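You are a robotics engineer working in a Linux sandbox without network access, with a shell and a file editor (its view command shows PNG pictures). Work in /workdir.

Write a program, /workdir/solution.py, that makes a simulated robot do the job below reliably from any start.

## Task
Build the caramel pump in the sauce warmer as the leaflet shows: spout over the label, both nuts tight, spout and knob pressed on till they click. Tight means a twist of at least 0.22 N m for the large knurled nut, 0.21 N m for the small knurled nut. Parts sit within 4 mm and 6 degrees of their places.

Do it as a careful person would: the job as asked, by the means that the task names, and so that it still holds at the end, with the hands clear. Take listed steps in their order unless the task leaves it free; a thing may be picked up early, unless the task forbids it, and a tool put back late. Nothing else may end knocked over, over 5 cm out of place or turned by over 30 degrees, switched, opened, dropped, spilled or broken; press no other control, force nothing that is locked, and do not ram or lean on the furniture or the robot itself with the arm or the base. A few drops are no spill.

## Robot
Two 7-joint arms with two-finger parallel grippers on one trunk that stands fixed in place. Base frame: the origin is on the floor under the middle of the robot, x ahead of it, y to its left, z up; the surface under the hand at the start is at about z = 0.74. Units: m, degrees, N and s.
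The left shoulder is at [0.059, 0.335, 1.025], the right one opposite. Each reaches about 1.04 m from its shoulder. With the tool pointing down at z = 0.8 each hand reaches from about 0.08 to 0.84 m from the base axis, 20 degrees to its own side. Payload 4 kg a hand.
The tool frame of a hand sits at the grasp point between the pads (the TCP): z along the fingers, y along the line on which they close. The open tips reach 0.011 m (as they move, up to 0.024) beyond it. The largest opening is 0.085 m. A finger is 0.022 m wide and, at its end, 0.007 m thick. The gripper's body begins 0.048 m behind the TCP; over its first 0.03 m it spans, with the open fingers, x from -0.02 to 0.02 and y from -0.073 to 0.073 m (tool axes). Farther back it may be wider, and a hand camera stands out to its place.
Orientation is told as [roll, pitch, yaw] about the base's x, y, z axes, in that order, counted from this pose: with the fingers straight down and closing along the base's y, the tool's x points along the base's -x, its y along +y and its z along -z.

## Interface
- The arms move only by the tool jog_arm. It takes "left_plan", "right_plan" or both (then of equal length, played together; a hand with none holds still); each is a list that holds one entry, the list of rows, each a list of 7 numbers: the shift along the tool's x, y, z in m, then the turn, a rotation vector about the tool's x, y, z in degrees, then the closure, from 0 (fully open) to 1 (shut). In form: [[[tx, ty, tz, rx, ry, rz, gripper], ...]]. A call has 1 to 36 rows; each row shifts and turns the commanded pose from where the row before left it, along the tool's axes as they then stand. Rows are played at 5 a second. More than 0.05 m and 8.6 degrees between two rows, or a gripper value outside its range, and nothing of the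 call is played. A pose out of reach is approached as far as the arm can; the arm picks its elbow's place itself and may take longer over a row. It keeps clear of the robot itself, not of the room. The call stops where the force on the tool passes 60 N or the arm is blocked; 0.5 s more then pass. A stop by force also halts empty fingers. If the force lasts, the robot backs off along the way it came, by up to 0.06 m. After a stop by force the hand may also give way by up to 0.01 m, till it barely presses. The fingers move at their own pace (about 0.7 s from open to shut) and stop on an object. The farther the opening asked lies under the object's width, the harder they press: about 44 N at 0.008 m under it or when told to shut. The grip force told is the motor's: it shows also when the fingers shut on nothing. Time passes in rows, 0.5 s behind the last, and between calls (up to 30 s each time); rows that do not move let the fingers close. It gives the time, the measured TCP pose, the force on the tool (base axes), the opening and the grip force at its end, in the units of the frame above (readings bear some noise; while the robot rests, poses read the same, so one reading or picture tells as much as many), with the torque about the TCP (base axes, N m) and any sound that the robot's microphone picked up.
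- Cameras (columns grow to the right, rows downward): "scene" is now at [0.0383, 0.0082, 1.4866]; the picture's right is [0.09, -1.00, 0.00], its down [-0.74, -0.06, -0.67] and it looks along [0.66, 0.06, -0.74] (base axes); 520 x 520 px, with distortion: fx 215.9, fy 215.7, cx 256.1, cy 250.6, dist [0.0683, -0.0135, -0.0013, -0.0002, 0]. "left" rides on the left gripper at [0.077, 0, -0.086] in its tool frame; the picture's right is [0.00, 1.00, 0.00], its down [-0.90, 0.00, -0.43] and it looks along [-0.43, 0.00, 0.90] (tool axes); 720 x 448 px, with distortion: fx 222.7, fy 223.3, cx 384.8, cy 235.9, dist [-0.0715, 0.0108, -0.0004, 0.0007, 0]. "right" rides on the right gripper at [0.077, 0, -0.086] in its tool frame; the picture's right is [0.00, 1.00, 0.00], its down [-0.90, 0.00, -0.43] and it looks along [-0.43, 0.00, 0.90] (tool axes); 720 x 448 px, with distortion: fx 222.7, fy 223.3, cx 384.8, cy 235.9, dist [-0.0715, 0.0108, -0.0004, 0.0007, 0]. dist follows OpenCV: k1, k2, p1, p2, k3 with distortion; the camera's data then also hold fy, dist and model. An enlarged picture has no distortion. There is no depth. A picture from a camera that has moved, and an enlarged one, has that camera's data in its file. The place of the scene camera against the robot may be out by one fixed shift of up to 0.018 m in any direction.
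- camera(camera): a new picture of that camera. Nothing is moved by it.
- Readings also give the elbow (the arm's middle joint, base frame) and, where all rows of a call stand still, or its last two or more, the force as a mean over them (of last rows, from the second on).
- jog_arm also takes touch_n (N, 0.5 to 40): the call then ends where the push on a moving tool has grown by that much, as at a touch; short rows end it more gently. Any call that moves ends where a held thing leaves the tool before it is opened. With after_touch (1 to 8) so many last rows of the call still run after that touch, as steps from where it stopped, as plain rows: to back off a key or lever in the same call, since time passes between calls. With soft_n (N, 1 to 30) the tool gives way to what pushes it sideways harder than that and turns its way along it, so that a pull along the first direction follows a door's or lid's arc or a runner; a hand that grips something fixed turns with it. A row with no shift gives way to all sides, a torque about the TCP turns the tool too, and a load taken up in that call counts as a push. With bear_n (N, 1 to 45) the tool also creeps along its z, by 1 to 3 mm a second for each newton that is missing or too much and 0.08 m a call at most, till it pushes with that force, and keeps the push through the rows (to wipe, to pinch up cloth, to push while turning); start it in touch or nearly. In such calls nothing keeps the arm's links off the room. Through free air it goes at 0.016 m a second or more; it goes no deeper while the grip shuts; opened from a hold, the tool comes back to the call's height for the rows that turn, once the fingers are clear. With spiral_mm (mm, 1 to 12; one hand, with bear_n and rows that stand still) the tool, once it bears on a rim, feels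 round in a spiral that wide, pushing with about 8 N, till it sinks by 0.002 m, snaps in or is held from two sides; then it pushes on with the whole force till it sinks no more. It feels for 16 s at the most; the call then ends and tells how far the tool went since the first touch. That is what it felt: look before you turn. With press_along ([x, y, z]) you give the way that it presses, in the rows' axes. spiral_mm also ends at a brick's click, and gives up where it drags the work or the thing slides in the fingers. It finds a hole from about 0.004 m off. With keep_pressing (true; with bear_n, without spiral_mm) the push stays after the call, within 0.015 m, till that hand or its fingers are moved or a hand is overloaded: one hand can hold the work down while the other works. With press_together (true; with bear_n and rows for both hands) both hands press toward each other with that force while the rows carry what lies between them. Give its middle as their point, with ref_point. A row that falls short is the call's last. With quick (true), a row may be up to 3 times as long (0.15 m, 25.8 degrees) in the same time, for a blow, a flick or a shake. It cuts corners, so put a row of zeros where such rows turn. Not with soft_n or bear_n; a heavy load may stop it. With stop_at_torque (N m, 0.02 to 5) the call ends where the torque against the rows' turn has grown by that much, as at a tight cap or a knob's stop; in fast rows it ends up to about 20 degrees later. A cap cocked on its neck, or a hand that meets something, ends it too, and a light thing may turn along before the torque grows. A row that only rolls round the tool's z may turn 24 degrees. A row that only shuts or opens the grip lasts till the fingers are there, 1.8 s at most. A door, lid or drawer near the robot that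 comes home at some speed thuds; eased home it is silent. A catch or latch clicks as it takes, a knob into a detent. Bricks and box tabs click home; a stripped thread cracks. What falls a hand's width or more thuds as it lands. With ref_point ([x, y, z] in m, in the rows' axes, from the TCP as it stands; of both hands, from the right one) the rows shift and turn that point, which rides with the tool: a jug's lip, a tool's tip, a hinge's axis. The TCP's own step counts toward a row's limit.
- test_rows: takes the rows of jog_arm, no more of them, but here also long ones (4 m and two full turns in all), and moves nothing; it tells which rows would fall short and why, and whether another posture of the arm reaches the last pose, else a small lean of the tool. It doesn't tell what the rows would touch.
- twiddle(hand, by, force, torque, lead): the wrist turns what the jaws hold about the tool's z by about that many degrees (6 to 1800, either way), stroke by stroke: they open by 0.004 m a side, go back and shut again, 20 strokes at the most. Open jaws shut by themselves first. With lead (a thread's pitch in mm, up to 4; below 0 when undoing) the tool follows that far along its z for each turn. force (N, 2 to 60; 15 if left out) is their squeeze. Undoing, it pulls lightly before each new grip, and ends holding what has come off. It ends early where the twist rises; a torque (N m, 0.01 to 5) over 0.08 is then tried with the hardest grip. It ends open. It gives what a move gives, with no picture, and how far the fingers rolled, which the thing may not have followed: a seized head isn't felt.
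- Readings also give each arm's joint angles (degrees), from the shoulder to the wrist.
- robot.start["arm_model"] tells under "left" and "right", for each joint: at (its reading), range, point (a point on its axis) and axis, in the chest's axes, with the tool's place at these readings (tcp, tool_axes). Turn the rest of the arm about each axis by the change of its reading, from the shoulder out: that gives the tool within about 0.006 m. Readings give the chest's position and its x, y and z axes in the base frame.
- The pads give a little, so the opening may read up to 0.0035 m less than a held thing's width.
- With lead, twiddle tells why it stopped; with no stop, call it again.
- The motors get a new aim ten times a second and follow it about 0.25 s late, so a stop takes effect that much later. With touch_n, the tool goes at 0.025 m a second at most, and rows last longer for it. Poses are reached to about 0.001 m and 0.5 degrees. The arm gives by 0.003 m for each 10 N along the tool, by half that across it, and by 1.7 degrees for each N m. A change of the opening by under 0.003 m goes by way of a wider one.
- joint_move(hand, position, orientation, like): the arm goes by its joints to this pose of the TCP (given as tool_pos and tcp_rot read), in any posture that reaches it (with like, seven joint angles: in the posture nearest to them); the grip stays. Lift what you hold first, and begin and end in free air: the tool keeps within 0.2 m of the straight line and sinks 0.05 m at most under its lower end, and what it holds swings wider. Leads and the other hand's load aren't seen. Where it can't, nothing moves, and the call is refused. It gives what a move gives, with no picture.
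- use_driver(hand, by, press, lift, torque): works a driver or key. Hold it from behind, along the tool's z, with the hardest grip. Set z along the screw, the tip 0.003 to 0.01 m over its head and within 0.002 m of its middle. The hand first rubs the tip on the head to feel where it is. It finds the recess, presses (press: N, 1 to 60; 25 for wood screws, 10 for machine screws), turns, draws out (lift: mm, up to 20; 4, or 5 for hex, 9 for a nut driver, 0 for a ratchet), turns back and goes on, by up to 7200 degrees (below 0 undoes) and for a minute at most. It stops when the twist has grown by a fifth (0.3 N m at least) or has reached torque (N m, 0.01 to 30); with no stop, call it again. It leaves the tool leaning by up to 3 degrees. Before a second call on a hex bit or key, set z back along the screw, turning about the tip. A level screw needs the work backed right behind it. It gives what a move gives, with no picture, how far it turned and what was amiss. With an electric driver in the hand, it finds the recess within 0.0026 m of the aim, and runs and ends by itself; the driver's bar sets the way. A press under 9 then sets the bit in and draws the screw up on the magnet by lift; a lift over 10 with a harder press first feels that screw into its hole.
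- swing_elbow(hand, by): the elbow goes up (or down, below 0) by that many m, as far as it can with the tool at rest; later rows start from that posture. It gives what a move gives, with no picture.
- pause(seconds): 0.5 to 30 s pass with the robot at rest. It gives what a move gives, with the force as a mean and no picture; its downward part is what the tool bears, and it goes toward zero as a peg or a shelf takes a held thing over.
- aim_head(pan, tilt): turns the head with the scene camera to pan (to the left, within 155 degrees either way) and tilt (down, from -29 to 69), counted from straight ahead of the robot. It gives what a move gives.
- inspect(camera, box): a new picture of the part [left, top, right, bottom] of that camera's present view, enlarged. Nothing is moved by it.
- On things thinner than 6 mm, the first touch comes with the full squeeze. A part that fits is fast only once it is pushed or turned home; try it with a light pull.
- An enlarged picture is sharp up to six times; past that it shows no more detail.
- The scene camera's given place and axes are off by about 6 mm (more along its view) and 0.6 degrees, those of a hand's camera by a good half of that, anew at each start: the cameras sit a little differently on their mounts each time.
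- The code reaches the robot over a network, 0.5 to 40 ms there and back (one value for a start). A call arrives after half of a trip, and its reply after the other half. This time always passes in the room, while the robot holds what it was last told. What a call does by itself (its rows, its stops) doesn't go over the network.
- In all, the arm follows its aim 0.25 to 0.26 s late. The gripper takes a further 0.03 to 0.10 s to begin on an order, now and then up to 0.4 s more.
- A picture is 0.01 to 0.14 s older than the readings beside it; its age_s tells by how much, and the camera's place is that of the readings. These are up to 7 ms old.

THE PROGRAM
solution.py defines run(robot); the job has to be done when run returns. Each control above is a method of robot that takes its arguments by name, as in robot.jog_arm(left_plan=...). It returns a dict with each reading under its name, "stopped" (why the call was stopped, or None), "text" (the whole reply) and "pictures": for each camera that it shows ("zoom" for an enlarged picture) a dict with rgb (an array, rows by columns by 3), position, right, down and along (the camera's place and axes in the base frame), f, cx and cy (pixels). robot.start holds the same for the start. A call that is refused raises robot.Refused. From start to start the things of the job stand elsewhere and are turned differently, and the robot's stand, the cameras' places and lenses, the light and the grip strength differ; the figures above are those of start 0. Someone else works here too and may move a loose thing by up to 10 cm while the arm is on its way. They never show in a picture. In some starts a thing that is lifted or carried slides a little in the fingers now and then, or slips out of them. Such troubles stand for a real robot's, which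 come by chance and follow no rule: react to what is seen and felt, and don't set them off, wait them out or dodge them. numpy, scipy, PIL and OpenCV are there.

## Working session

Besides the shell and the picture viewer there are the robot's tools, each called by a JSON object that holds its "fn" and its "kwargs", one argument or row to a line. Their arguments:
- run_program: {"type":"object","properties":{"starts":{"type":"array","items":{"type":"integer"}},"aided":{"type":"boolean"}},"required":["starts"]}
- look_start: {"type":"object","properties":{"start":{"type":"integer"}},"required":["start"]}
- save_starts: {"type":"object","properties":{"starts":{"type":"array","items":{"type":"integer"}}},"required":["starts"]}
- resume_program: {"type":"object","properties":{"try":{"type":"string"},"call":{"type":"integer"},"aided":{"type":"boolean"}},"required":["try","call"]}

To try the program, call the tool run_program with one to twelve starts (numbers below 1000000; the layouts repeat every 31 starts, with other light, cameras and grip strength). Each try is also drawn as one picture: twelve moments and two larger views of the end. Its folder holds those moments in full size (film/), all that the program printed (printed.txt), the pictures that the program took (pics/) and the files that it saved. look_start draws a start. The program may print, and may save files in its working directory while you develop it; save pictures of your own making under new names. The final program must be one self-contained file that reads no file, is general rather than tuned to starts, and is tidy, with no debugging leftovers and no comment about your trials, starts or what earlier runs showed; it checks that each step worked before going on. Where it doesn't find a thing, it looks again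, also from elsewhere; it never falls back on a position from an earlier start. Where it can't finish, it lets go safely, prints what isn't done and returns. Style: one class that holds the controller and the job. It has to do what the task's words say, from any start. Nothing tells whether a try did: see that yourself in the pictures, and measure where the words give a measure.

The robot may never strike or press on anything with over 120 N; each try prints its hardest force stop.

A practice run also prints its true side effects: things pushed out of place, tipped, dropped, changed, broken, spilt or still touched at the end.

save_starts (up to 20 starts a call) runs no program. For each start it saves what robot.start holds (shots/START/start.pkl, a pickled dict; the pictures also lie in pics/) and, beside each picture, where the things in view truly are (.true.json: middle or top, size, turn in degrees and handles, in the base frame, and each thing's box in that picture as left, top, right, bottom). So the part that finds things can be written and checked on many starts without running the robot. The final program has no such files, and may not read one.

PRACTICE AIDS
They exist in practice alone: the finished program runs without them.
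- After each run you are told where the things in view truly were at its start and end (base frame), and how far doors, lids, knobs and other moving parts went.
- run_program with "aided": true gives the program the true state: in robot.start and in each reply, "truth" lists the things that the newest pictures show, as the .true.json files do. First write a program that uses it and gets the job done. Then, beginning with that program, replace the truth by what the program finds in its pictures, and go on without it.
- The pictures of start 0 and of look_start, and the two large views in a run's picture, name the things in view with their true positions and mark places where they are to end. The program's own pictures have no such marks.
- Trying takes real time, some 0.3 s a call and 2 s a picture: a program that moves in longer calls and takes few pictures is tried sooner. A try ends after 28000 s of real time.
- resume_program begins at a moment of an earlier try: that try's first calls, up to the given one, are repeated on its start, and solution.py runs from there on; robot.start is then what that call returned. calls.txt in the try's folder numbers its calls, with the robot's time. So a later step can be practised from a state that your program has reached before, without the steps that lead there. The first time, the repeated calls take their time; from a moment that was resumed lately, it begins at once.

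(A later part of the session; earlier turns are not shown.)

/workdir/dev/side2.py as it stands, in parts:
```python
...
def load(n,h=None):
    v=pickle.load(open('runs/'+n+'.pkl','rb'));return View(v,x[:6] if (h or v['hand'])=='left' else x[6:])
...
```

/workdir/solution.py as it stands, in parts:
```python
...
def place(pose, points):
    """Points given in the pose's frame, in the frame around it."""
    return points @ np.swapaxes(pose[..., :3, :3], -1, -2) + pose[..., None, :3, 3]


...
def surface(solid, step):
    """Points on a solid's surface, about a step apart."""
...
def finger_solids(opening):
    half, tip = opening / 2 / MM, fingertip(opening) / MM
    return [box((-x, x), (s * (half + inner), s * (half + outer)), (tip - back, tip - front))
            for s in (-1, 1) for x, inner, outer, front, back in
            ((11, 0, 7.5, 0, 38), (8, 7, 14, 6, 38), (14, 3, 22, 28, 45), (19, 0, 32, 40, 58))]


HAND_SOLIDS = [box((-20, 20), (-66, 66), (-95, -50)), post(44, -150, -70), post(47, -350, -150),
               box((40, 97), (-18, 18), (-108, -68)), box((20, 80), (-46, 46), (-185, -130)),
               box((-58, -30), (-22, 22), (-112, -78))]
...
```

{"fn": "run_program", "kwargs": {
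  "starts": [0,1],
  "aided": true
}}

```text
start 0: the program ran to its end; ended at 78 s after 43 calls; force stops 0; side effects: none; picture: runs/019_start0/film.png
truly, at the start (base frame, m): sauce well middle [0.406, 0.068, 0.787], turned -169.0 degrees; pump body middle [0.546, 0.436, 0.796], turned -117.0 degrees; large valve ball middle [0.453, -0.092, 0.749], turned 60.0 degrees; small valve ball middle [0.747, -0.206, 0.746], turned -148.0 degrees; pump spring middle [0.391, -0.178, 0.767], turned -170.0 degrees; pump plunger middle [0.642, -0.25, 0.784], turned 129.0 degrees; pump cover middle [0.564, 0.218, 0.745], turned -97.0 degrees; portion collar middle [0.739, -0.046, 0.746], turned -73.0 degrees; portion collar middle [0.591, -0.137, 0.746], turned -7.0 degrees; large knurled nut middle [0.859, -0.206, 0.749], turned -64.0 degrees; small knurled nut middle [0.661, -0.106, 0.749], turned -123.0 degrees; pump spout middle [0.683, -0.363, 0.749], turned 128.0 degrees; brown pump knob middle [0.818, -0.102, 0.752], turned 34.0 degrees; drying board middle [0.525, -0.225, 0.753], turned -90.0 degrees
truly, at the end (base frame, m): sauce well middle [0.406, 0.068, 0.787], turned -169.0 degrees; pump body middle [0.546, 0.436, 0.796], turned -117.0 degrees; large valve ball middle [0.453, -0.092, 0.749], turned 60.0 degrees; pump spring middle [0.391, -0.178, 0.767], turned -170.0 degrees; pump plunger middle [0.642, -0.25, 0.784], turned 129.0 degrees; pump cover middle [0.564, 0.218, 0.745], turned -97.0 degrees; portion collar middle [0.739, -0.046, 0.746], turned -73.0 degrees; portion collar middle [0.591, -0.137, 0.746], turned -7.0 degrees; large knurled nut middle [0.859, -0.206, 0.749], turned -64.0 degrees; small knurled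 nut middle [0.661, -0.106, 0.749], turned -123.0 degrees; pump spout middle [0.683, -0.363, 0.749], turned 128.0 degrees; brown pump knob middle [0.818, -0.102, 0.752], turned 34.0 degrees; drying board middle [0.525, -0.225, 0.753], turned -90.0 degrees; leaflet middle [0.791, 0.328, 0.873], turned -100.0 degrees

start 1: the program ran to its end; ended at 51 s after 29 calls; force stops 0; side effects: none; picture: runs/019_start1/film.png
truly, at the start (base frame, m): sauce well middle [0.628, 0.077, 0.787], turned 40.0 degrees; pump body middle [0.461, 0.019, 0.796], turned -120.0 degrees; large valve ball middle [0.636, -0.193, 0.749], turned 92.0 degrees; small valve ball middle [0.428, -0.507, 0.758], turned -26.0 degrees; pump spring middle [0.764, -0.314, 0.767], turned 29.0 degrees; pump plunger middle [0.445, -0.422, 0.784], turned 119.0 degrees; pump cover middle [0.567, 0.297, 0.745], turned 92.0 degrees; portion collar middle [0.84, -0.226, 0.746], turned -125.0 degrees; portion collar middle [0.418, -0.511, 0.746], turned -50.0 degrees; large knurled nut middle [0.905, -0.277, 0.749], turned -27.0 degrees; small knurled nut middle [0.685, -0.455, 0.749], turned 4.0 degrees; pump spout middle [0.698, -0.357, 0.749], turned -176.0 degrees; brown pump knob middle [0.408, -0.234, 0.752], turned -144.0 degrees; drying board middle [0.575, -0.375, 0.753], turned -90.0 degrees; leaflet middle [0.882, 0.049, 0.873], turned -87.0 degrees
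truly, at the end (base frame, m): sauce well middle [0.628, 0.077, 0.787], turned 40.0 degrees; pump body middle [0.461, 0.019, 0.796], turned -120.0 degrees; large valve ball middle [0.636, -0.193, 0.749], turned 92.0 degrees; small valve ball middle [0.428, -0.507, 0.758], turned -26.0 degrees; pump spring middle [0.764, -0.314, 0.767], turned 29.0 degrees; pump plunger middle [0.445, -0.422, 0.784], turned 119.0 degrees; pump cover middle [0.567, 0.297, 0.745], turned 92.0 degrees; portion collar middle [0.84, -0.226, 0.746], turned -125.0 degrees; portion collar middle [0.418, -0.511, 0.746], turned -50.0 degrees; large knurled nut middle [0.905, -0.277, 0.749], turned -27.0 degrees; small knurled nut middle [0.685, -0.455, 0.749], turned 4.0 degrees; pump spout middle [0.698, -0.357, 0.749], turned -176.0 degrees; brown pump knob middle [0.408, -0.234, 0.752], turned -144.0 degrees; red tape gun middle [0.467, 0.845, 0.769], turned -70.0 degrees; drying board middle [0.575, -0.375, 0.753], turned -90.0 degrees
```

```bash
cd /workdir; cat runs/019_start0/log.txt | cut -c1-200; head -3 runs/019_start1/log.txt; cat runs/019_start*/printed.txt | tail; python - <<'EOF'
import pickle,cv2,numpy as np
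V=pickle.load(open('runs/019_start0/views.pkl','rb'))
ims=[cv2.resize(v['rgb'][::-1,::-1,::-1][::-1,::-1],(480,320),interpolation=cv2.INTER_AREA) for v in V[:12]]
cv2.imwrite('v/a.png',np.vstack([np.hstack([ims[i] for i in r]) for r in ((2,3,9),(1,4,10),(0,5,11))]))
EOF
```

```text
left [-41.2, 6.3, -0.5, 93.4, 0.0, 80.4, 40.8] [-40.542   6.351   0.     93.435  -0.088  80.42   40.557] 6.5
right [-42.6, 6.2, -2.1, 93.7, 0.2, 80.1, 40.5] [-40.555   6.122   0.     93.753  -0.066  80.049  40.566] 13.3
left 0.4 0.42 True [-33.3, -10.0, -8.6, 112.1, -6.9, 66.7, 26.6] (array([-22.413,  -9.713,   0.   , 112.051,  -4.954,  66.623,  23.94 ]), np.True_) 15.5
0.4_0.42 [253, 93, 518, 263] (450, 720, 3) 562.3 358.7 379.8
left 0.62 0.42 True [-23.0, 19.5, -16.6, 80.4, 4.3, 68.8, 6.5] (array([-11.606,  19.015,   0.   ,  80.182,  -2.567,  69.061,  12.277]), np.True_) 18.4
0.62_0.42 [252, 93, 517, 262] (450, 720, 3) 565.2 361.4 381.8
left 0.84 0.42 True [-14.6, 40.6, -13.9, 51.3, 7.5, 63.9, 4.2] (array([-8.884, 39.662,  0.   , 51.965, -4.175, 63.697,  9.916]), np.True_) 20.9
0.84_0.42 [265, 134, 506, 295] (450, 720, 3) 603.9 358.5 285.7
left 0.84 0.12 True [17.6, 46.0, -6.6, 40.3, 14.7, 70.7, -23.1] (array([ 20.039,  45.307,   0.   ,  41.215,   8.863,  70.042, -21.338]), np.True_) 24.3
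0.84_0.12 [266, 135, 508, 296] (450, 720, 3) 604.6 354.0 282.8
left 0.62 0.12 True [18.9, 24.5, -11.1, 72.8, 11.0, 72.4, -30.9] (array([ 25.605,  24.375,   0.   ,  72.144,   5.4  ,  72.702, -26.725]), np.True_) 26.8
0.62_0.12 [251, 93, 517, 262] (450, 720, 3) 565.2 362.9 381.8
left 0.4 0.12 True [27.1, 0.2, -16.9, 103.4, 9.3, 67.9, -46.8] (array([ 43.901,  -0.383,   0.   , 103.848,   8.941,  68.071, -46.631]), np.True_) 29.6
0.4_0.12 [251, 95, 517, 263] (450, 720, 3) 568.9 362.9 378.9
right 0.4 -0.5 True [-41.4, -4.0, -3.5, 107.0, -7.9, 67.8, 40.4] (array([-37.92 ,  -3.99 ,   0.   , 107.266,  -7.955,  67.403,  40.382]), np.True_) 35.4
0.4_-0.5 [251, 92, 517, 261] (450, 720, 3) 564.5 362.9 384.4
right 0.62 -0.5 True [-26.7, 22.3, -8.3, 76.1, -0.8, 70.5, 19.5] (array([-21.203,  22.138,   0.   ,  75.572,  -4.558,  71.136,  22.256]), np.True_) 38.2
0.62_-0.5 [251, 92, 519, 262] (450, 720, 3) 561.4 360.1 382.3
right 0.84 -0.5 True [-19.3, 43.4, -7.6, 45.7, -1.2, 67.1, 15.2] (array([-16.45 ,  42.835,   0.   ,  45.991,  -7.456,  67.253,  17.878]), np.True_) 40.7
0.84_-0.5 [264, 133, 506, 294] (450, 720, 3) 603.6 359.7 288.4
right 0.84 -0.2 True [11.9, 41.1, -1.4, 49.8, 6.8, 64.8, -14.4] (array([ 12.723,  40.981,   0.   ,  49.503,   5.886,  65.173, -14.044]), np.True_) 44.1
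0.84_-0.2 [263, 132, 506, 294] (450, 720, 3) 599.6 361.3 289.4
right 0.62 -0.2 True [14.2, 20.3, -3.2, 78.5, 4.9, 69.9, -18.3] (array([ 16.523,  20.347,   0.   ,  78.241,   3.609,  69.93 , -17.422]), np.True_) 46.6
0.62_-0.2 [251, 92, 518, 261] (450, 720, 3) 564.5 361.4 384.4
right 0.4 -0.2 True [20.2, -6.8, -9.1, 109.1, 5.1, 67.3, -30.8] (array([ 30.784,  -7.156,   0.   , 110.009,   6.641,  66.938, -32.842]), np.True_) 49.4
0.4_-0.2 [253, 94, 518, 262] (450, 720, 3) 568.9 358.8 381.4
left [-37.5, 6.1, 3.4, 93.8, -0.2, 80.1, 40.8] [-40.329   6.121   0.     93.773   0.221  80.054  40.091] 6.9
right [-39.3, 6.1, 1.4, 93.8, 0.0, 80.2, 40.6] [-40.356   6.186   0.     93.791   0.066  80.1    40.244] 15.3
left 0.4 0.42 True [-34.5, -10.0, -9.1, 112.1, -7.4, 67.2, 27.8] (array([-22.413,  -9.713,   0.   , 112.051,  -4.954,  66.623,  23.94 ]), np.True_) 17.5
```

View /workdir/v/a.png

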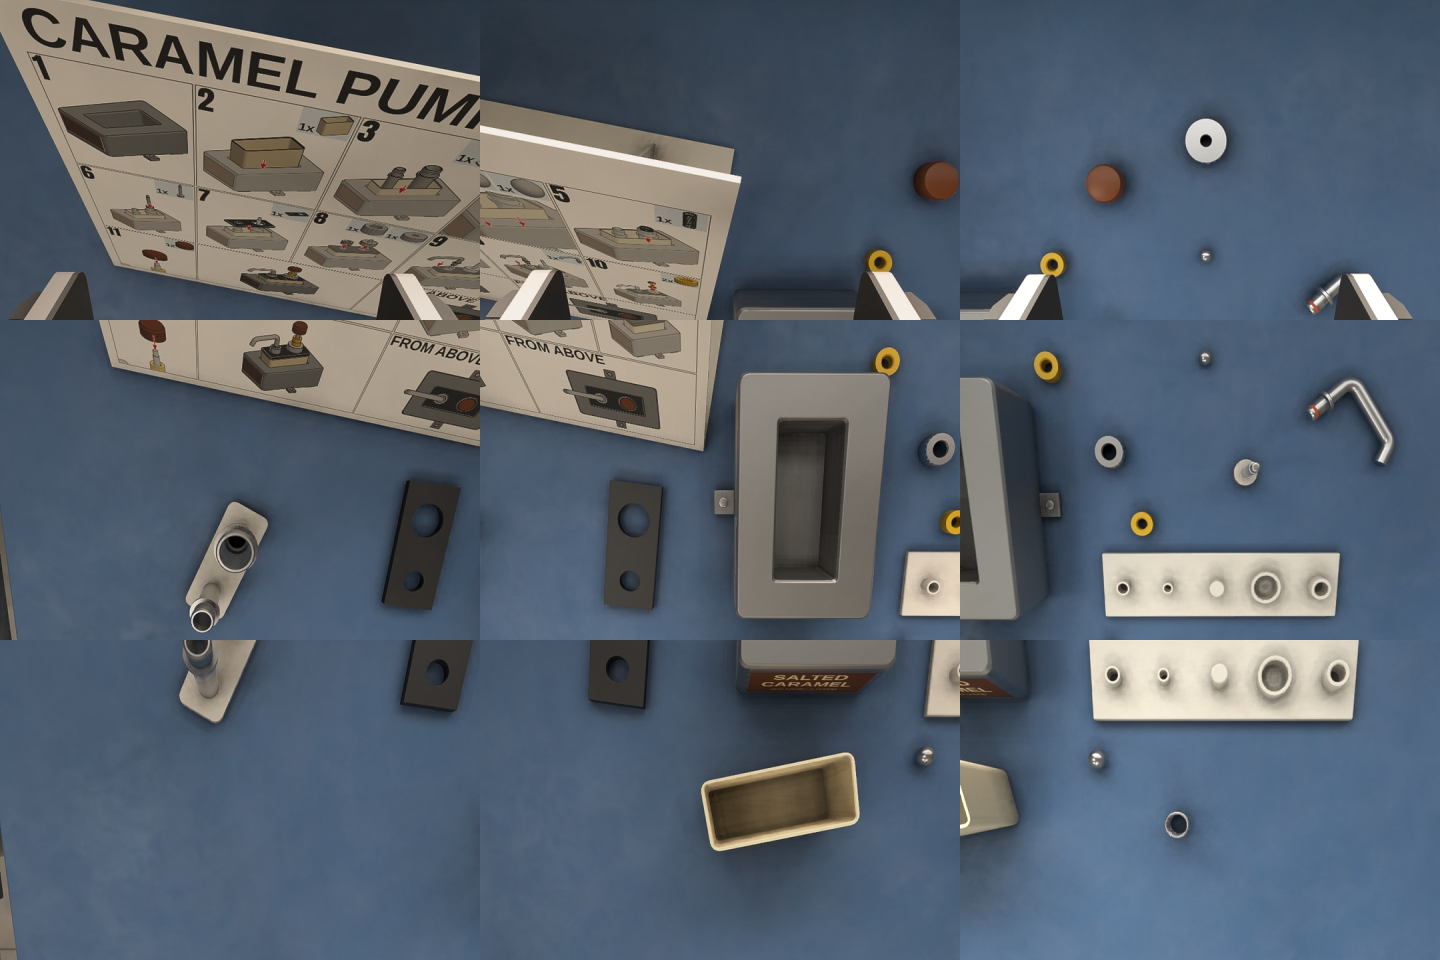

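```bash
cd /workdir; cat > dev/g1.py <<'EOF'
import sys;sys.path.insert(0,'/workdir')
from solution import *
V=pickle.load(open('runs/019_start0/views.pkl','rb'))
ims=[]
for v in V[12:]:
    im=cv2.convertScaleAbs(v['rgb'][:,:,::-1],alpha=1.6,beta=10).copy();A=np.stack([v['right'],v['down'],v['along']],1)
    for s in HAND_SOLIDS+finger_solids(v['gap']):
        d=(place(v['other'],surface(s,0.01))-v['position'])@A;uv=d[:,:2]/d[:,2:]*v['f']+[v['cx'],v['cy']]
        cv2.polylines(im,[cv2.convexHull(uv.astype(np.int32))],True,(0,255,0),1)
    ims.append(im);print(v['gap'],im.shape)
cv2.imwrite('v/a.png',np.vstack([np.hstack(ims[:2]),np.hstack([ims[2],ims[2]*0])]))
EOF
python dev/g1.py
```

```text
0.0504 (450, 720, 3)
0.0123 (450, 720, 3)
0.0123 (450, 720, 3)
```

View /workdir/v/a.png

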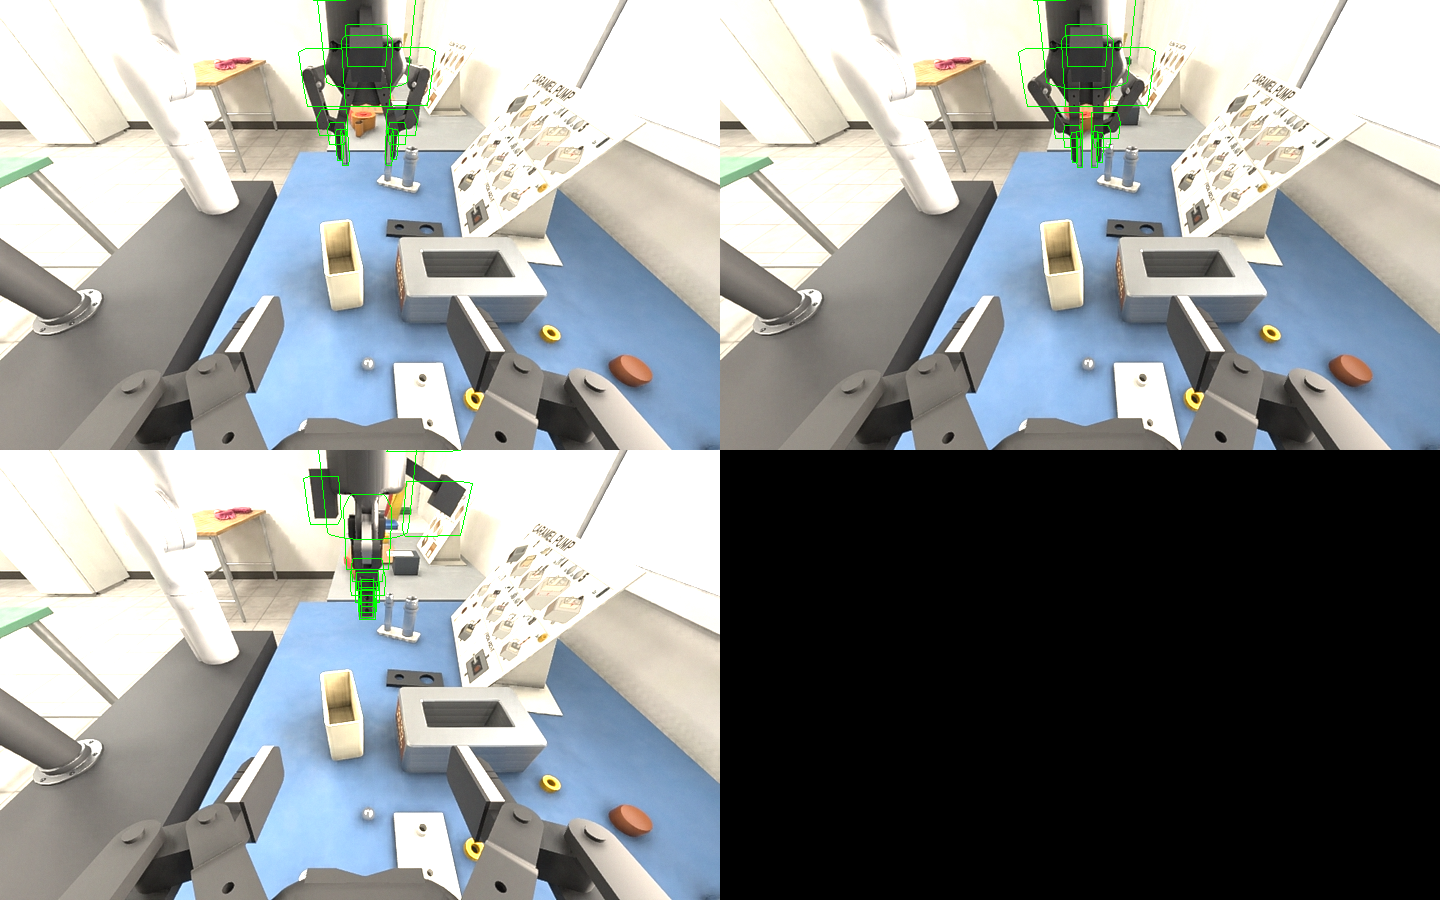

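```bash
cd /workdir; ls; ls src dev runs; cat src/00_head.py
```

```text
dev
pics
runs
shots
solution.py
src
start0
tab.py
tab2.py
v
dev:
ba0.py
ba1.py
ba2.py
g1.py
geo.py
lib0.py
lib1.py
lib2.py
lib3.py
lib4.py
mont.py
mount0.npy
side.py
side2.py
side3.py
sp.py
t1.py
t2.py
t3.py

runs:
002_start1
004_start0
005_start0
006_start0
007_start12
007_start14
007_start15
007_start16
007_start17
007_start2
007_start25
007_start29
007_start8
008_start0
009_start0
010_start0
011_start0
012_start0
013_start0
014_start0
015_start0
016_start0
017_start0
017_start31
017_start62
017_start93
018_start0
018_start124
018_start31
018_start93
019_start0
019_start1

src:
00_head.py
20_motion.py
"""Builds the caramel pump in the sauce warmer, in the order of the leaflet.

Every thing has a small model made of boxes and cylinders.  The hand cameras find a thing by
matching its model's edges and colours; a planner then picks a hand and a grasp that suit both
the place where it lies and its seat, by way of the table where it has to be stood up or passed
to the other hand.  Lengths are in metres (the model tables in millimetres), angles in degrees,
and poses are 4 x 4 matrices in the base frame.
"""
from types import SimpleNamespace

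import cv2
import numpy as np
from scipy.spatial.transform import Rotation

MM = 0.001
TABLE = 0.74
X, Y, Z = np.eye(3)
HANDS = ('left', 'right')
SIDE = {'left': 1, 'right': -1}
SHOULDER = np.array([0.06, 0.33, 1.025])
UPPER_ARM, FOREARM, WRIST_TO_TCP = 0.4208, 0.3143, 0.3095
FULL_OPENING = 0.085
FINGERS_DOWN = np.diag([-1.0, 1.0, -1.0])
MAP_CORNER, MAP_CELLS = np.array([0.1, -0.9]), (1100, 1700)


# ---------------------------------------------------------------------------------- geometry

def turn(vector):
    """Rotation matrix (or matrices) of a rotation vector in degrees."""
    return Rotation.from_rotvec(np.radians(vector)).as_matrix()


def angles(matrix):
    """Rotation vector in degrees of a rotation matrix."""
    return np.degrees(Rotation.from_matrix(matrix).as_rotvec())


def frame(origin=(0, 0, 0), rotation=np.eye(3)):
    origin, rotation = np.asarray(origin, float), np.asarray(rotation)
    pose = np.zeros(np.broadcast_shapes(origin.shape[:-1], rotation.shape[:-2]) + (4, 4))
    pose[..., :3, :3], pose[..., :3, 3], pose[..., 3, 3] = rotation, origin, 1
    return pose


def place(pose, points):
    """Points given in the pose's frame, in the frame around it."""
    return points @ np.swapaxes(pose[..., :3, :3], -1, -2) + pose[..., None, :3, 3]


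def shifted(pose, shift):
    return frame(pose[..., :3, 3] + shift, pose[..., :3, :3])


def backed(pose, distance):
    """A tool pose drawn back along its fingers."""
    return shifted(pose, -np.asarray(distance)[..., None] * pose[..., :3, 2])


def norm(vectors):
    return np.linalg.norm(vectors, axis=-1)


def unit(vectors):
    return vectors / np.maximum(norm(vectors), 1e-12)[..., None]


def dot(a, b):
    return np.sum(a * b, axis=-1)


def between(a, b):
    return np.degrees(np.arccos(np.clip(dot(unit(a), unit(b)), -1, 1)))


def swing(a, b):
    """Rotation vector of the shortest turn from direction a to direction b."""
    return unit(np.cross(a, b)) * between(a, b)[..., None]


def wrap(degrees):
    return (degrees + 180) % 360 - 180


def grid(*axes):
    return np.stack(np.meshgrid(*axes, indexing='ij'), -1).reshape(-1, len(axes))


def spread(low, high, step):
    return np.linspace(low, high, int(np.ceil(abs(high - low) / step - 1e-6)) + 1)


def box(x, y, z, colour=None):
    """A solid box from its three ranges in mm."""
    limits = np.sort([x, y, z]) * MM
    return SimpleNamespace(shape='box', pose=frame(limits.mean(1)), half=np.diff(limits)[:, 0] / 2,
                           colour=colour, outlined=False)


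def rod(start, end, radius, colour=None, outlined=True):
    """A solid cylinder between two points in mm."""
    start, end = np.array(start) * MM, np.array(end) * MM
    return SimpleNamespace(shape='rod', pose=frame((start + end) / 2, turn(swing(Z, end - start))),
                           half=np.array([radius * MM, radius * MM, norm(end - start) / 2]),
                           colour=colour, outlined=outlined)


def post(radius, low, high, colour=None, x=0, outlined=True):
    return rod((x, 0, low), (x, 0, high), radius, colour, outlined)


def surface(solid, step):
    """Points on a solid's surface, about a step apart."""
    a, b, c = solid.half
    if solid.shape == 'box':
        points = grid(spread(-a, a, step), spread(-b, b, step), spread(-c, c, step))
        points = points[(np.abs(points) > solid.half - 1e-9).any(1)]
    else:
        rings = [(a, z) for z in spread(-c, c, step)]
        rings += [(r, z) for r in spread(0, a, step)[:-1] for z in (-c, c)]
        points = np.array([(r * np.cos(t), r * np.sin(t), z) for r, z in rings
                           for t in spread(0, 2 * np.pi, min(0.8, step / max(r, 1e-6)))[1:]])
    return place(solid.pose, points)


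def fingertip(opening):
    """How far the fingertips reach beyond the TCP at this opening."""
    return -0.0325 + np.sqrt(0.0571 ** 2 - (opening / 2 - 0.0055) ** 2)


def finger_solids(opening):
    half, tip = opening / 2 / MM, fingertip(opening) / MM
    return [box((-x, x), (s * (half + inner), s * (half + outer)), (tip - back, tip - front))
            for s in (-1, 1) for x, inner, outer, front, back in
            ((11, 0, 7.5, 0, 38), (8, 7, 14, 6, 38), (14, 3, 22, 28, 45), (19, 0, 32, 40, 58))]


HAND_SOLIDS = [box((-20, 20), (-66, 66), (-95, -50)), post(44, -150, -70), post(47, -350, -150),
               box((40, 97), (-18, 18), (-108, -68)), box((20, 80), (-46, 46), (-185, -130)),
               box((-58, -30), (-22, 22), (-112, -78))]
CAMERA_MOUNT = frame((0.077, 0, -0.086), turn(-25.5 * Y) @ turn(90 * Z))
```

```bash
cd /workdir; cat src/20_motion.py; cat dev/t3.py
```

```text
class PumpBuilder:
    """The controller of the two arms and the job that they do."""

    def __init__(self, robot):
        self.robot = robot
        self.readings = robot.start
        self.aim = {hand: self.pose(hand) for hand in HANDS}
        self.opening = dict.fromkeys(HANDS, FULL_OPENING)
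        self.lens = {hand: robot.start['pictures'][hand] for hand in HANDS}
        self.mount_error = {hand: np.eye(4) for hand in HANDS}
        self.hand_points = np.vstack([surface(solid, 0.016) for solid in HAND_SOLIDS])
        self.things = {}
        self.held = None
        self.active = None
        self.snapped = False

    # ------------------------------------------------------------------------------ moving

    def call(self, control, **arguments):
        reply = getattr(self.robot, control)(**arguments)
        if 'left_tool_pos' in reply:
            self.readings = reply
        self.snapped |= any(sound in str(reply.get('heard')) for sound in ('snap', 'click'))
        return reply

    def pose(self, hand):
        rotation = Rotation.from_euler('xyz', self.readings[f'{hand}_tcp_rot'], degrees=True)
        return frame(self.readings[f'{hand}_tool_pos'], rotation.as_matrix() @ FINGERS_DOWN)

    def gap(self, hand):
        return self.readings[f'{hand}_opening']

    def follow(self, hand, poses, step=0.04, still=0, **options):
        """Move straight from pose to pose; True if the hand got to the last one."""
        closure = float(np.clip(1 - self.opening[hand] / FULL_OPENING, 0, 1))
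        rows, last = [], self.aim[hand]
        for pose in poses:
            shift, spin = pose[:3, 3] - last[:3, 3], angles(last[:3, :3].T @ pose[:3, :3])
            count = max(1, int(np.ceil(max(norm(shift) / step, norm(spin) / 8) - 1e-6)))
            for i in range(count):
                axes = last[:3, :3] @ turn(spin * i / count)
                rows.append([*(shift @ axes / count).tolist(), *(spin / count).tolist(), closure])
            last = pose
        rows += [[0.0] * 6 + [closure]] * still
        for first in range(0, len(rows), 36):
            reply = self.call('jog_arm', **{f'{hand}_plan': [rows[first:first + 36]]}, **options)
            upset = reply['stopped'] or any('out of reach' in key for key in reply)
            if upset:
                break
        now = self.pose(hand)
        arrived = (not upset and norm(now[:3, 3] - last[:3, 3]) < 0.009
                   and norm(angles(now[:3, :3].T @ last[:3, :3])) < 2.5)
        self.aim[hand] = last if arrived and 'bear_n' not in options else now
        return arrived

    def settle(self, hand, goal, tolerance=0.0006):
        """Go slowly to a near pose, and correct until the hand is that close across z."""
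        for _ in range(7):
            if not self.follow(hand, [goal], step=0.008, still=1):
                return False
            now = self.pose(hand)
            error, spin = now[:3, 3] - goal[:3, 3], angles(now[:3, :3] @ goal[:3, :3].T)
            if norm(error[:2]) < tolerance and abs(error[2]) < 0.0012 and norm(spin) < 0.5:
                break
            self.aim[hand] = frame(goal[:3, 3] + 0.4 * error, turn(0.7 * spin) @ goal[:3, :3])
        return True

    def set_fingers(self, hand, opening):
        self.opening[hand] = opening
        self.follow(hand, [self.aim[hand]])

    def joints(self, hand, poses):
        """Joint angles that reach these poses with the elbow up, and whether the arm can."""
        mirror = np.array([1, SIDE[hand], 1])
        along, across = poses[..., :3, 2] * mirror, poses[..., :3, 1] * mirror * SIDE[hand]
        reach = poses[..., :3, 3] * mirror - WRIST_TO_TCP * along - SHOULDER
        azimuth = np.arctan2(reach[..., 1], reach[..., 0])
        cosine = (dot(reach, reach) - UPPER_ARM ** 2 - FOREARM ** 2) / (2 * UPPER_ARM * FOREARM)
        elbow = np.arccos(np.clip(cosine, -1, 1))
        shoulder = (np.arctan2(norm(reach[..., :2]), reach[..., 2])
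                    - np.arctan2(FOREARM * np.sin(elbow), UPPER_ARM + FOREARM * np.cos(elbow)))
        out = np.stack([np.cos(azimuth), np.sin(azimuth), 0 * azimuth], -1)
        slope = (shoulder + elbow)[..., None]
        forearm = np.sin(slope) * out + np.cos(slope) * Z
        hinge, bend = np.cross(Z, out), unit(np.cross(forearm, along))
        twist = np.arctan2(dot(np.cross(hinge, bend), forearm), dot(hinge, bend))
        roll = np.arctan2(dot(np.cross(bend, -across), along), dot(bend, -across))
        joints = np.degrees(np.stack([-azimuth, shoulder, 0 * elbow, elbow, twist,
                                      np.radians(between(forearm, along)), roll], -1))
        within = ((joints > [-100, -30, -1, 9, -130, 15, -150])
                  & (joints < [75, 115, 1, 135, 130, 112, 150])).all(-1)
        return joints, within & (norm(poses[..., :2, 3]) > 0.28)

    def height_map(self, margin, without=()):
        """The top of whatever stands within the margin of each millimetre of the table."""
        tops = []
        for thing in self.things.values():
            if thing.pose is not None and thing is not self.held and thing.name not in without:
                for points in thing.hulls:
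                    points = place(thing.pose, points)
                    tops.append((points[:, 2].max(), (points[:, 1::-1] - MAP_CORNER[::-1]) / MM))
        heights = np.full(MAP_CELLS, TABLE, np.float32)
        for top, outline in sorted(tops, key=lambda item: item[0]):
            outline = cv2.convexHull(np.round(outline).astype(np.int32))
            cv2.fillConvexPoly(heights, outline, float(top))
            cv2.polylines(heights, [outline], True, float(top), 2 * round(margin / MM) + 1)
        return heights

    @staticmethod
    def clearance(heights, points):
        """How far each set of points stays above a height map."""
        cells = np.rint((points[..., :2] - MAP_CORNER) / MM).astype(int)
        cells = np.clip(cells, 0, np.array(MAP_CELLS) - 1)
        return (points[..., 2] - heights[cells[..., 0], cells[..., 1]]).min(-1)

    @staticmethod
    def finger_points(opening):
        return np.vstack([surface(solid, 0.008) for solid in finger_solids(opening)])

    def route(self, hand, goal):
        """Poses from the hand's aim to the goal that pass over everything, or None."""
        start = self.aim[hand]
        points = [self.hand_points, self.finger_points(self.gap(hand))]
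        if self.held:
            points.append(place(self.held.grip, self.held.points))
        points, heights = np.vstack(points), self.height_map(0.012)
        a, b = start[:3, 3], goal[:3, 3]
        lean = swing(start[:3, 2], goal[:3, 2])
        twist = angles((turn(lean) @ start[:3, :3]).T @ goal[:3, :3])[2]
        roll = self.joints(hand, start)[0][6]
        roll += 360 * round((self.readings[f'{hand}_joint angles'][6] - roll) / 360)
        rolled = self.joints(hand, goal)[0][6] - roll
        twist += 360 * round((SIDE[hand] * rolled - twist) / 360)
        inward = unit((SHOULDER * [1, SIDE[hand], 1] - (a + b) / 2) * [1, 1, 0])
        aside = unit(np.cross(Z, b - a))
        floor = min(a[2], b[2]) if self.held else max(min(a[2], b[2]), TABLE + 0.15)
        best = None
        for detour in (0 * Z, 0.08 * inward, 0.2 * inward, 0.12 * aside, -0.12 * aside):
            length = norm((b - a)[:2]) + 1.5 * norm(detour)
            count = int(max(length / 0.03, (abs(twist) + norm(lean)) / 7.5)) + 1
            share = np.linspace(0, 1, 3 * count + 1)[:, None]
            poses = frame(a + share * (b - a) + np.sin(np.pi * share) * detour,
                          turn(share * lean) @ start[:3, :3] @ turn(share * twist * Z))
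            needed = poses[:, 2, 3] + 0.015 - self.clearance(heights, place(poses, points))
            needed = np.array([needed[max(0, 3 * i - 2):3 * i + 3].max() for i in range(count + 1)])
            needed[[0, -1]] = np.maximum(needed[[0, -1]], [a[2], b[2]])
            poses = poses[::3]
            apart = norm(poses[:, None, :2, 3] - poses[None, :, :2, 3])
            needed = (needed - 1.2 * apart).max(1)
            for lowest in (floor, min(floor, TABLE + 0.1), TABLE):
                poses[:, 2, 3] = np.maximum(needed, lowest)
                joints = self.joints(hand, poses)[0]
                if joints[:, 3].min() > 5 and joints[:, 5].max() < 116:
                    cost = length + 3 * poses[:, 2, 3].mean()
                    if best is None or cost < best[0]:
                        best = cost, [*poses.copy(), goal]
                    break
            if best and poses[:, 2, 3].max() <= max(a[2], b[2], floor) + 0.02:
                break

    def travel(self, hand, goal):
        """Take a hand to a pose in free air, with the other arm out of the way."""
        if self.active not in (None, hand):
            self.park(self.active)
        self.active = hand
        for _ in range(2):
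            path = self.route(hand, goal)
            if path is None:
                return False
            if self.follow(hand, path, step=0.03 if self.held else 0.045, still=1):
                return True
            if self.readings['stopped']:
                return False
        return False

    def park(self, hand, afresh=False):
        """Draw an arm back to its own side, and give it its usual posture again."""
        rest = frame((0.33, 0.56 * SIDE[hand], 1.08), turn(180 * Z) @ FINGERS_DOWN)
        self.active = None
        if afresh or not self.travel(hand, rest):
            self.follow(hand, [shifted(self.aim[hand], max(0, 1.08 - self.aim[hand][2, 3]) * Z)])
            self.call('joint_move', hand=hand, position=rest[:3, 3].tolist(),
                      orientation=[0, 0, 180], like=self.joints(hand, rest)[0].tolist())
            self.aim[hand] = self.pose(hand)
        self.active = None
import pickle,sys
np.set_printoptions(suppress=True,linewidth=160,precision=3)
def run(robot):
    sys.stdout=open('log.txt','w',buffering=1)
    c=PumpBuilder(robot)
    for h in HANDS: c.park(h,afresh=True);print(h,c.readings[h+'_joint angles'],c.joints(h,c.pose(h))[0],c.readings['time_s'])
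    out=[]
    def snap(h,P,half,tag):
        L=c.lens[h];C=c.pose(h)@CAMERA_MOUNT
        d=place(np.linalg.inv(C),P+grid([-1,1],[-1,1],[0])*[*half,0])
        xy=d[:,:2]/d[:,2:];r2=dot(xy,xy)[:,None];uv=xy*(1+L['dist'][0]*r2+L['dist'][1]*r2*r2)*L['f']+[L['cx'],L['cy']]
        b=np.r_[np.maximum(uv.min(0),0),np.minimum(uv.max(0),[720,448])].astype(int).tolist()
        o=c.call('inspect',camera=h,box=b);z=o['pictures']['zoom']
        print(tag,b,z['rgb'].shape,z['f'],z['cx'],z['cy'])
        out.append(dict(z,hand=h,tag=tag,tool=c.pose(h),gap=c.gap(h),truth=o.get('truth')))
    for h,ys in (('left',(0.42,0.12)),('right',(-0.5,-0.2))):
        for i,y in enumerate(ys):
            for x in ((0.40,0.62,0.84) if i==0 else (0.84,0.62,0.40)):
                lean=12 if x<.7 else 25
                R=turn(-lean*Y)@turn(180*Z)@FINGERS_DOWN
                T=frame(np.array([min(x,.80),y,1.17])-R@CAMERA_MOUNT[:3,3],R)
                ok=c.travel(h,T);print(h,x,y,ok,c.readings[h+'_joint angles'],c.joints(h,T),c.readings['time_s'])
                snap(h,np.array([x,y,TABLE]),(0.16,0.24),f'{x}_{y}')
    if robot.start['left_tool_pos'][0]==0.4347:
        c.park('right')
        T=frame((0.45,0.0,0.92),turn(180*Z)@FINGERS_DOWN);c.travel('left',T);c.active=None
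        for k,(w,yaw) in enumerate(((0.05,90),(0.012,90),(0.012,180))):
            c.active=None;c.set_fingers('left',w);c.travel('left',frame((0.45,0.1,0.98),turn(yaw*Z)@FINGERS_DOWN));c.active=None
            R=turn(70*X)@turn(-90*Z)@FINGERS_DOWN
            c.travel('right',frame((0.45,-0.17,1.0),R))
            o=c.call('inspect',camera='right',box=[200,20,560,400]);out.append(dict(o['pictures']['zoom'],hand='right',tag=f'grip{k}',tool=c.pose('right'),other=c.pose('left'),gap=c.gap('left')))
    pickle.dump(out,open('views.pkl','wb'))
```

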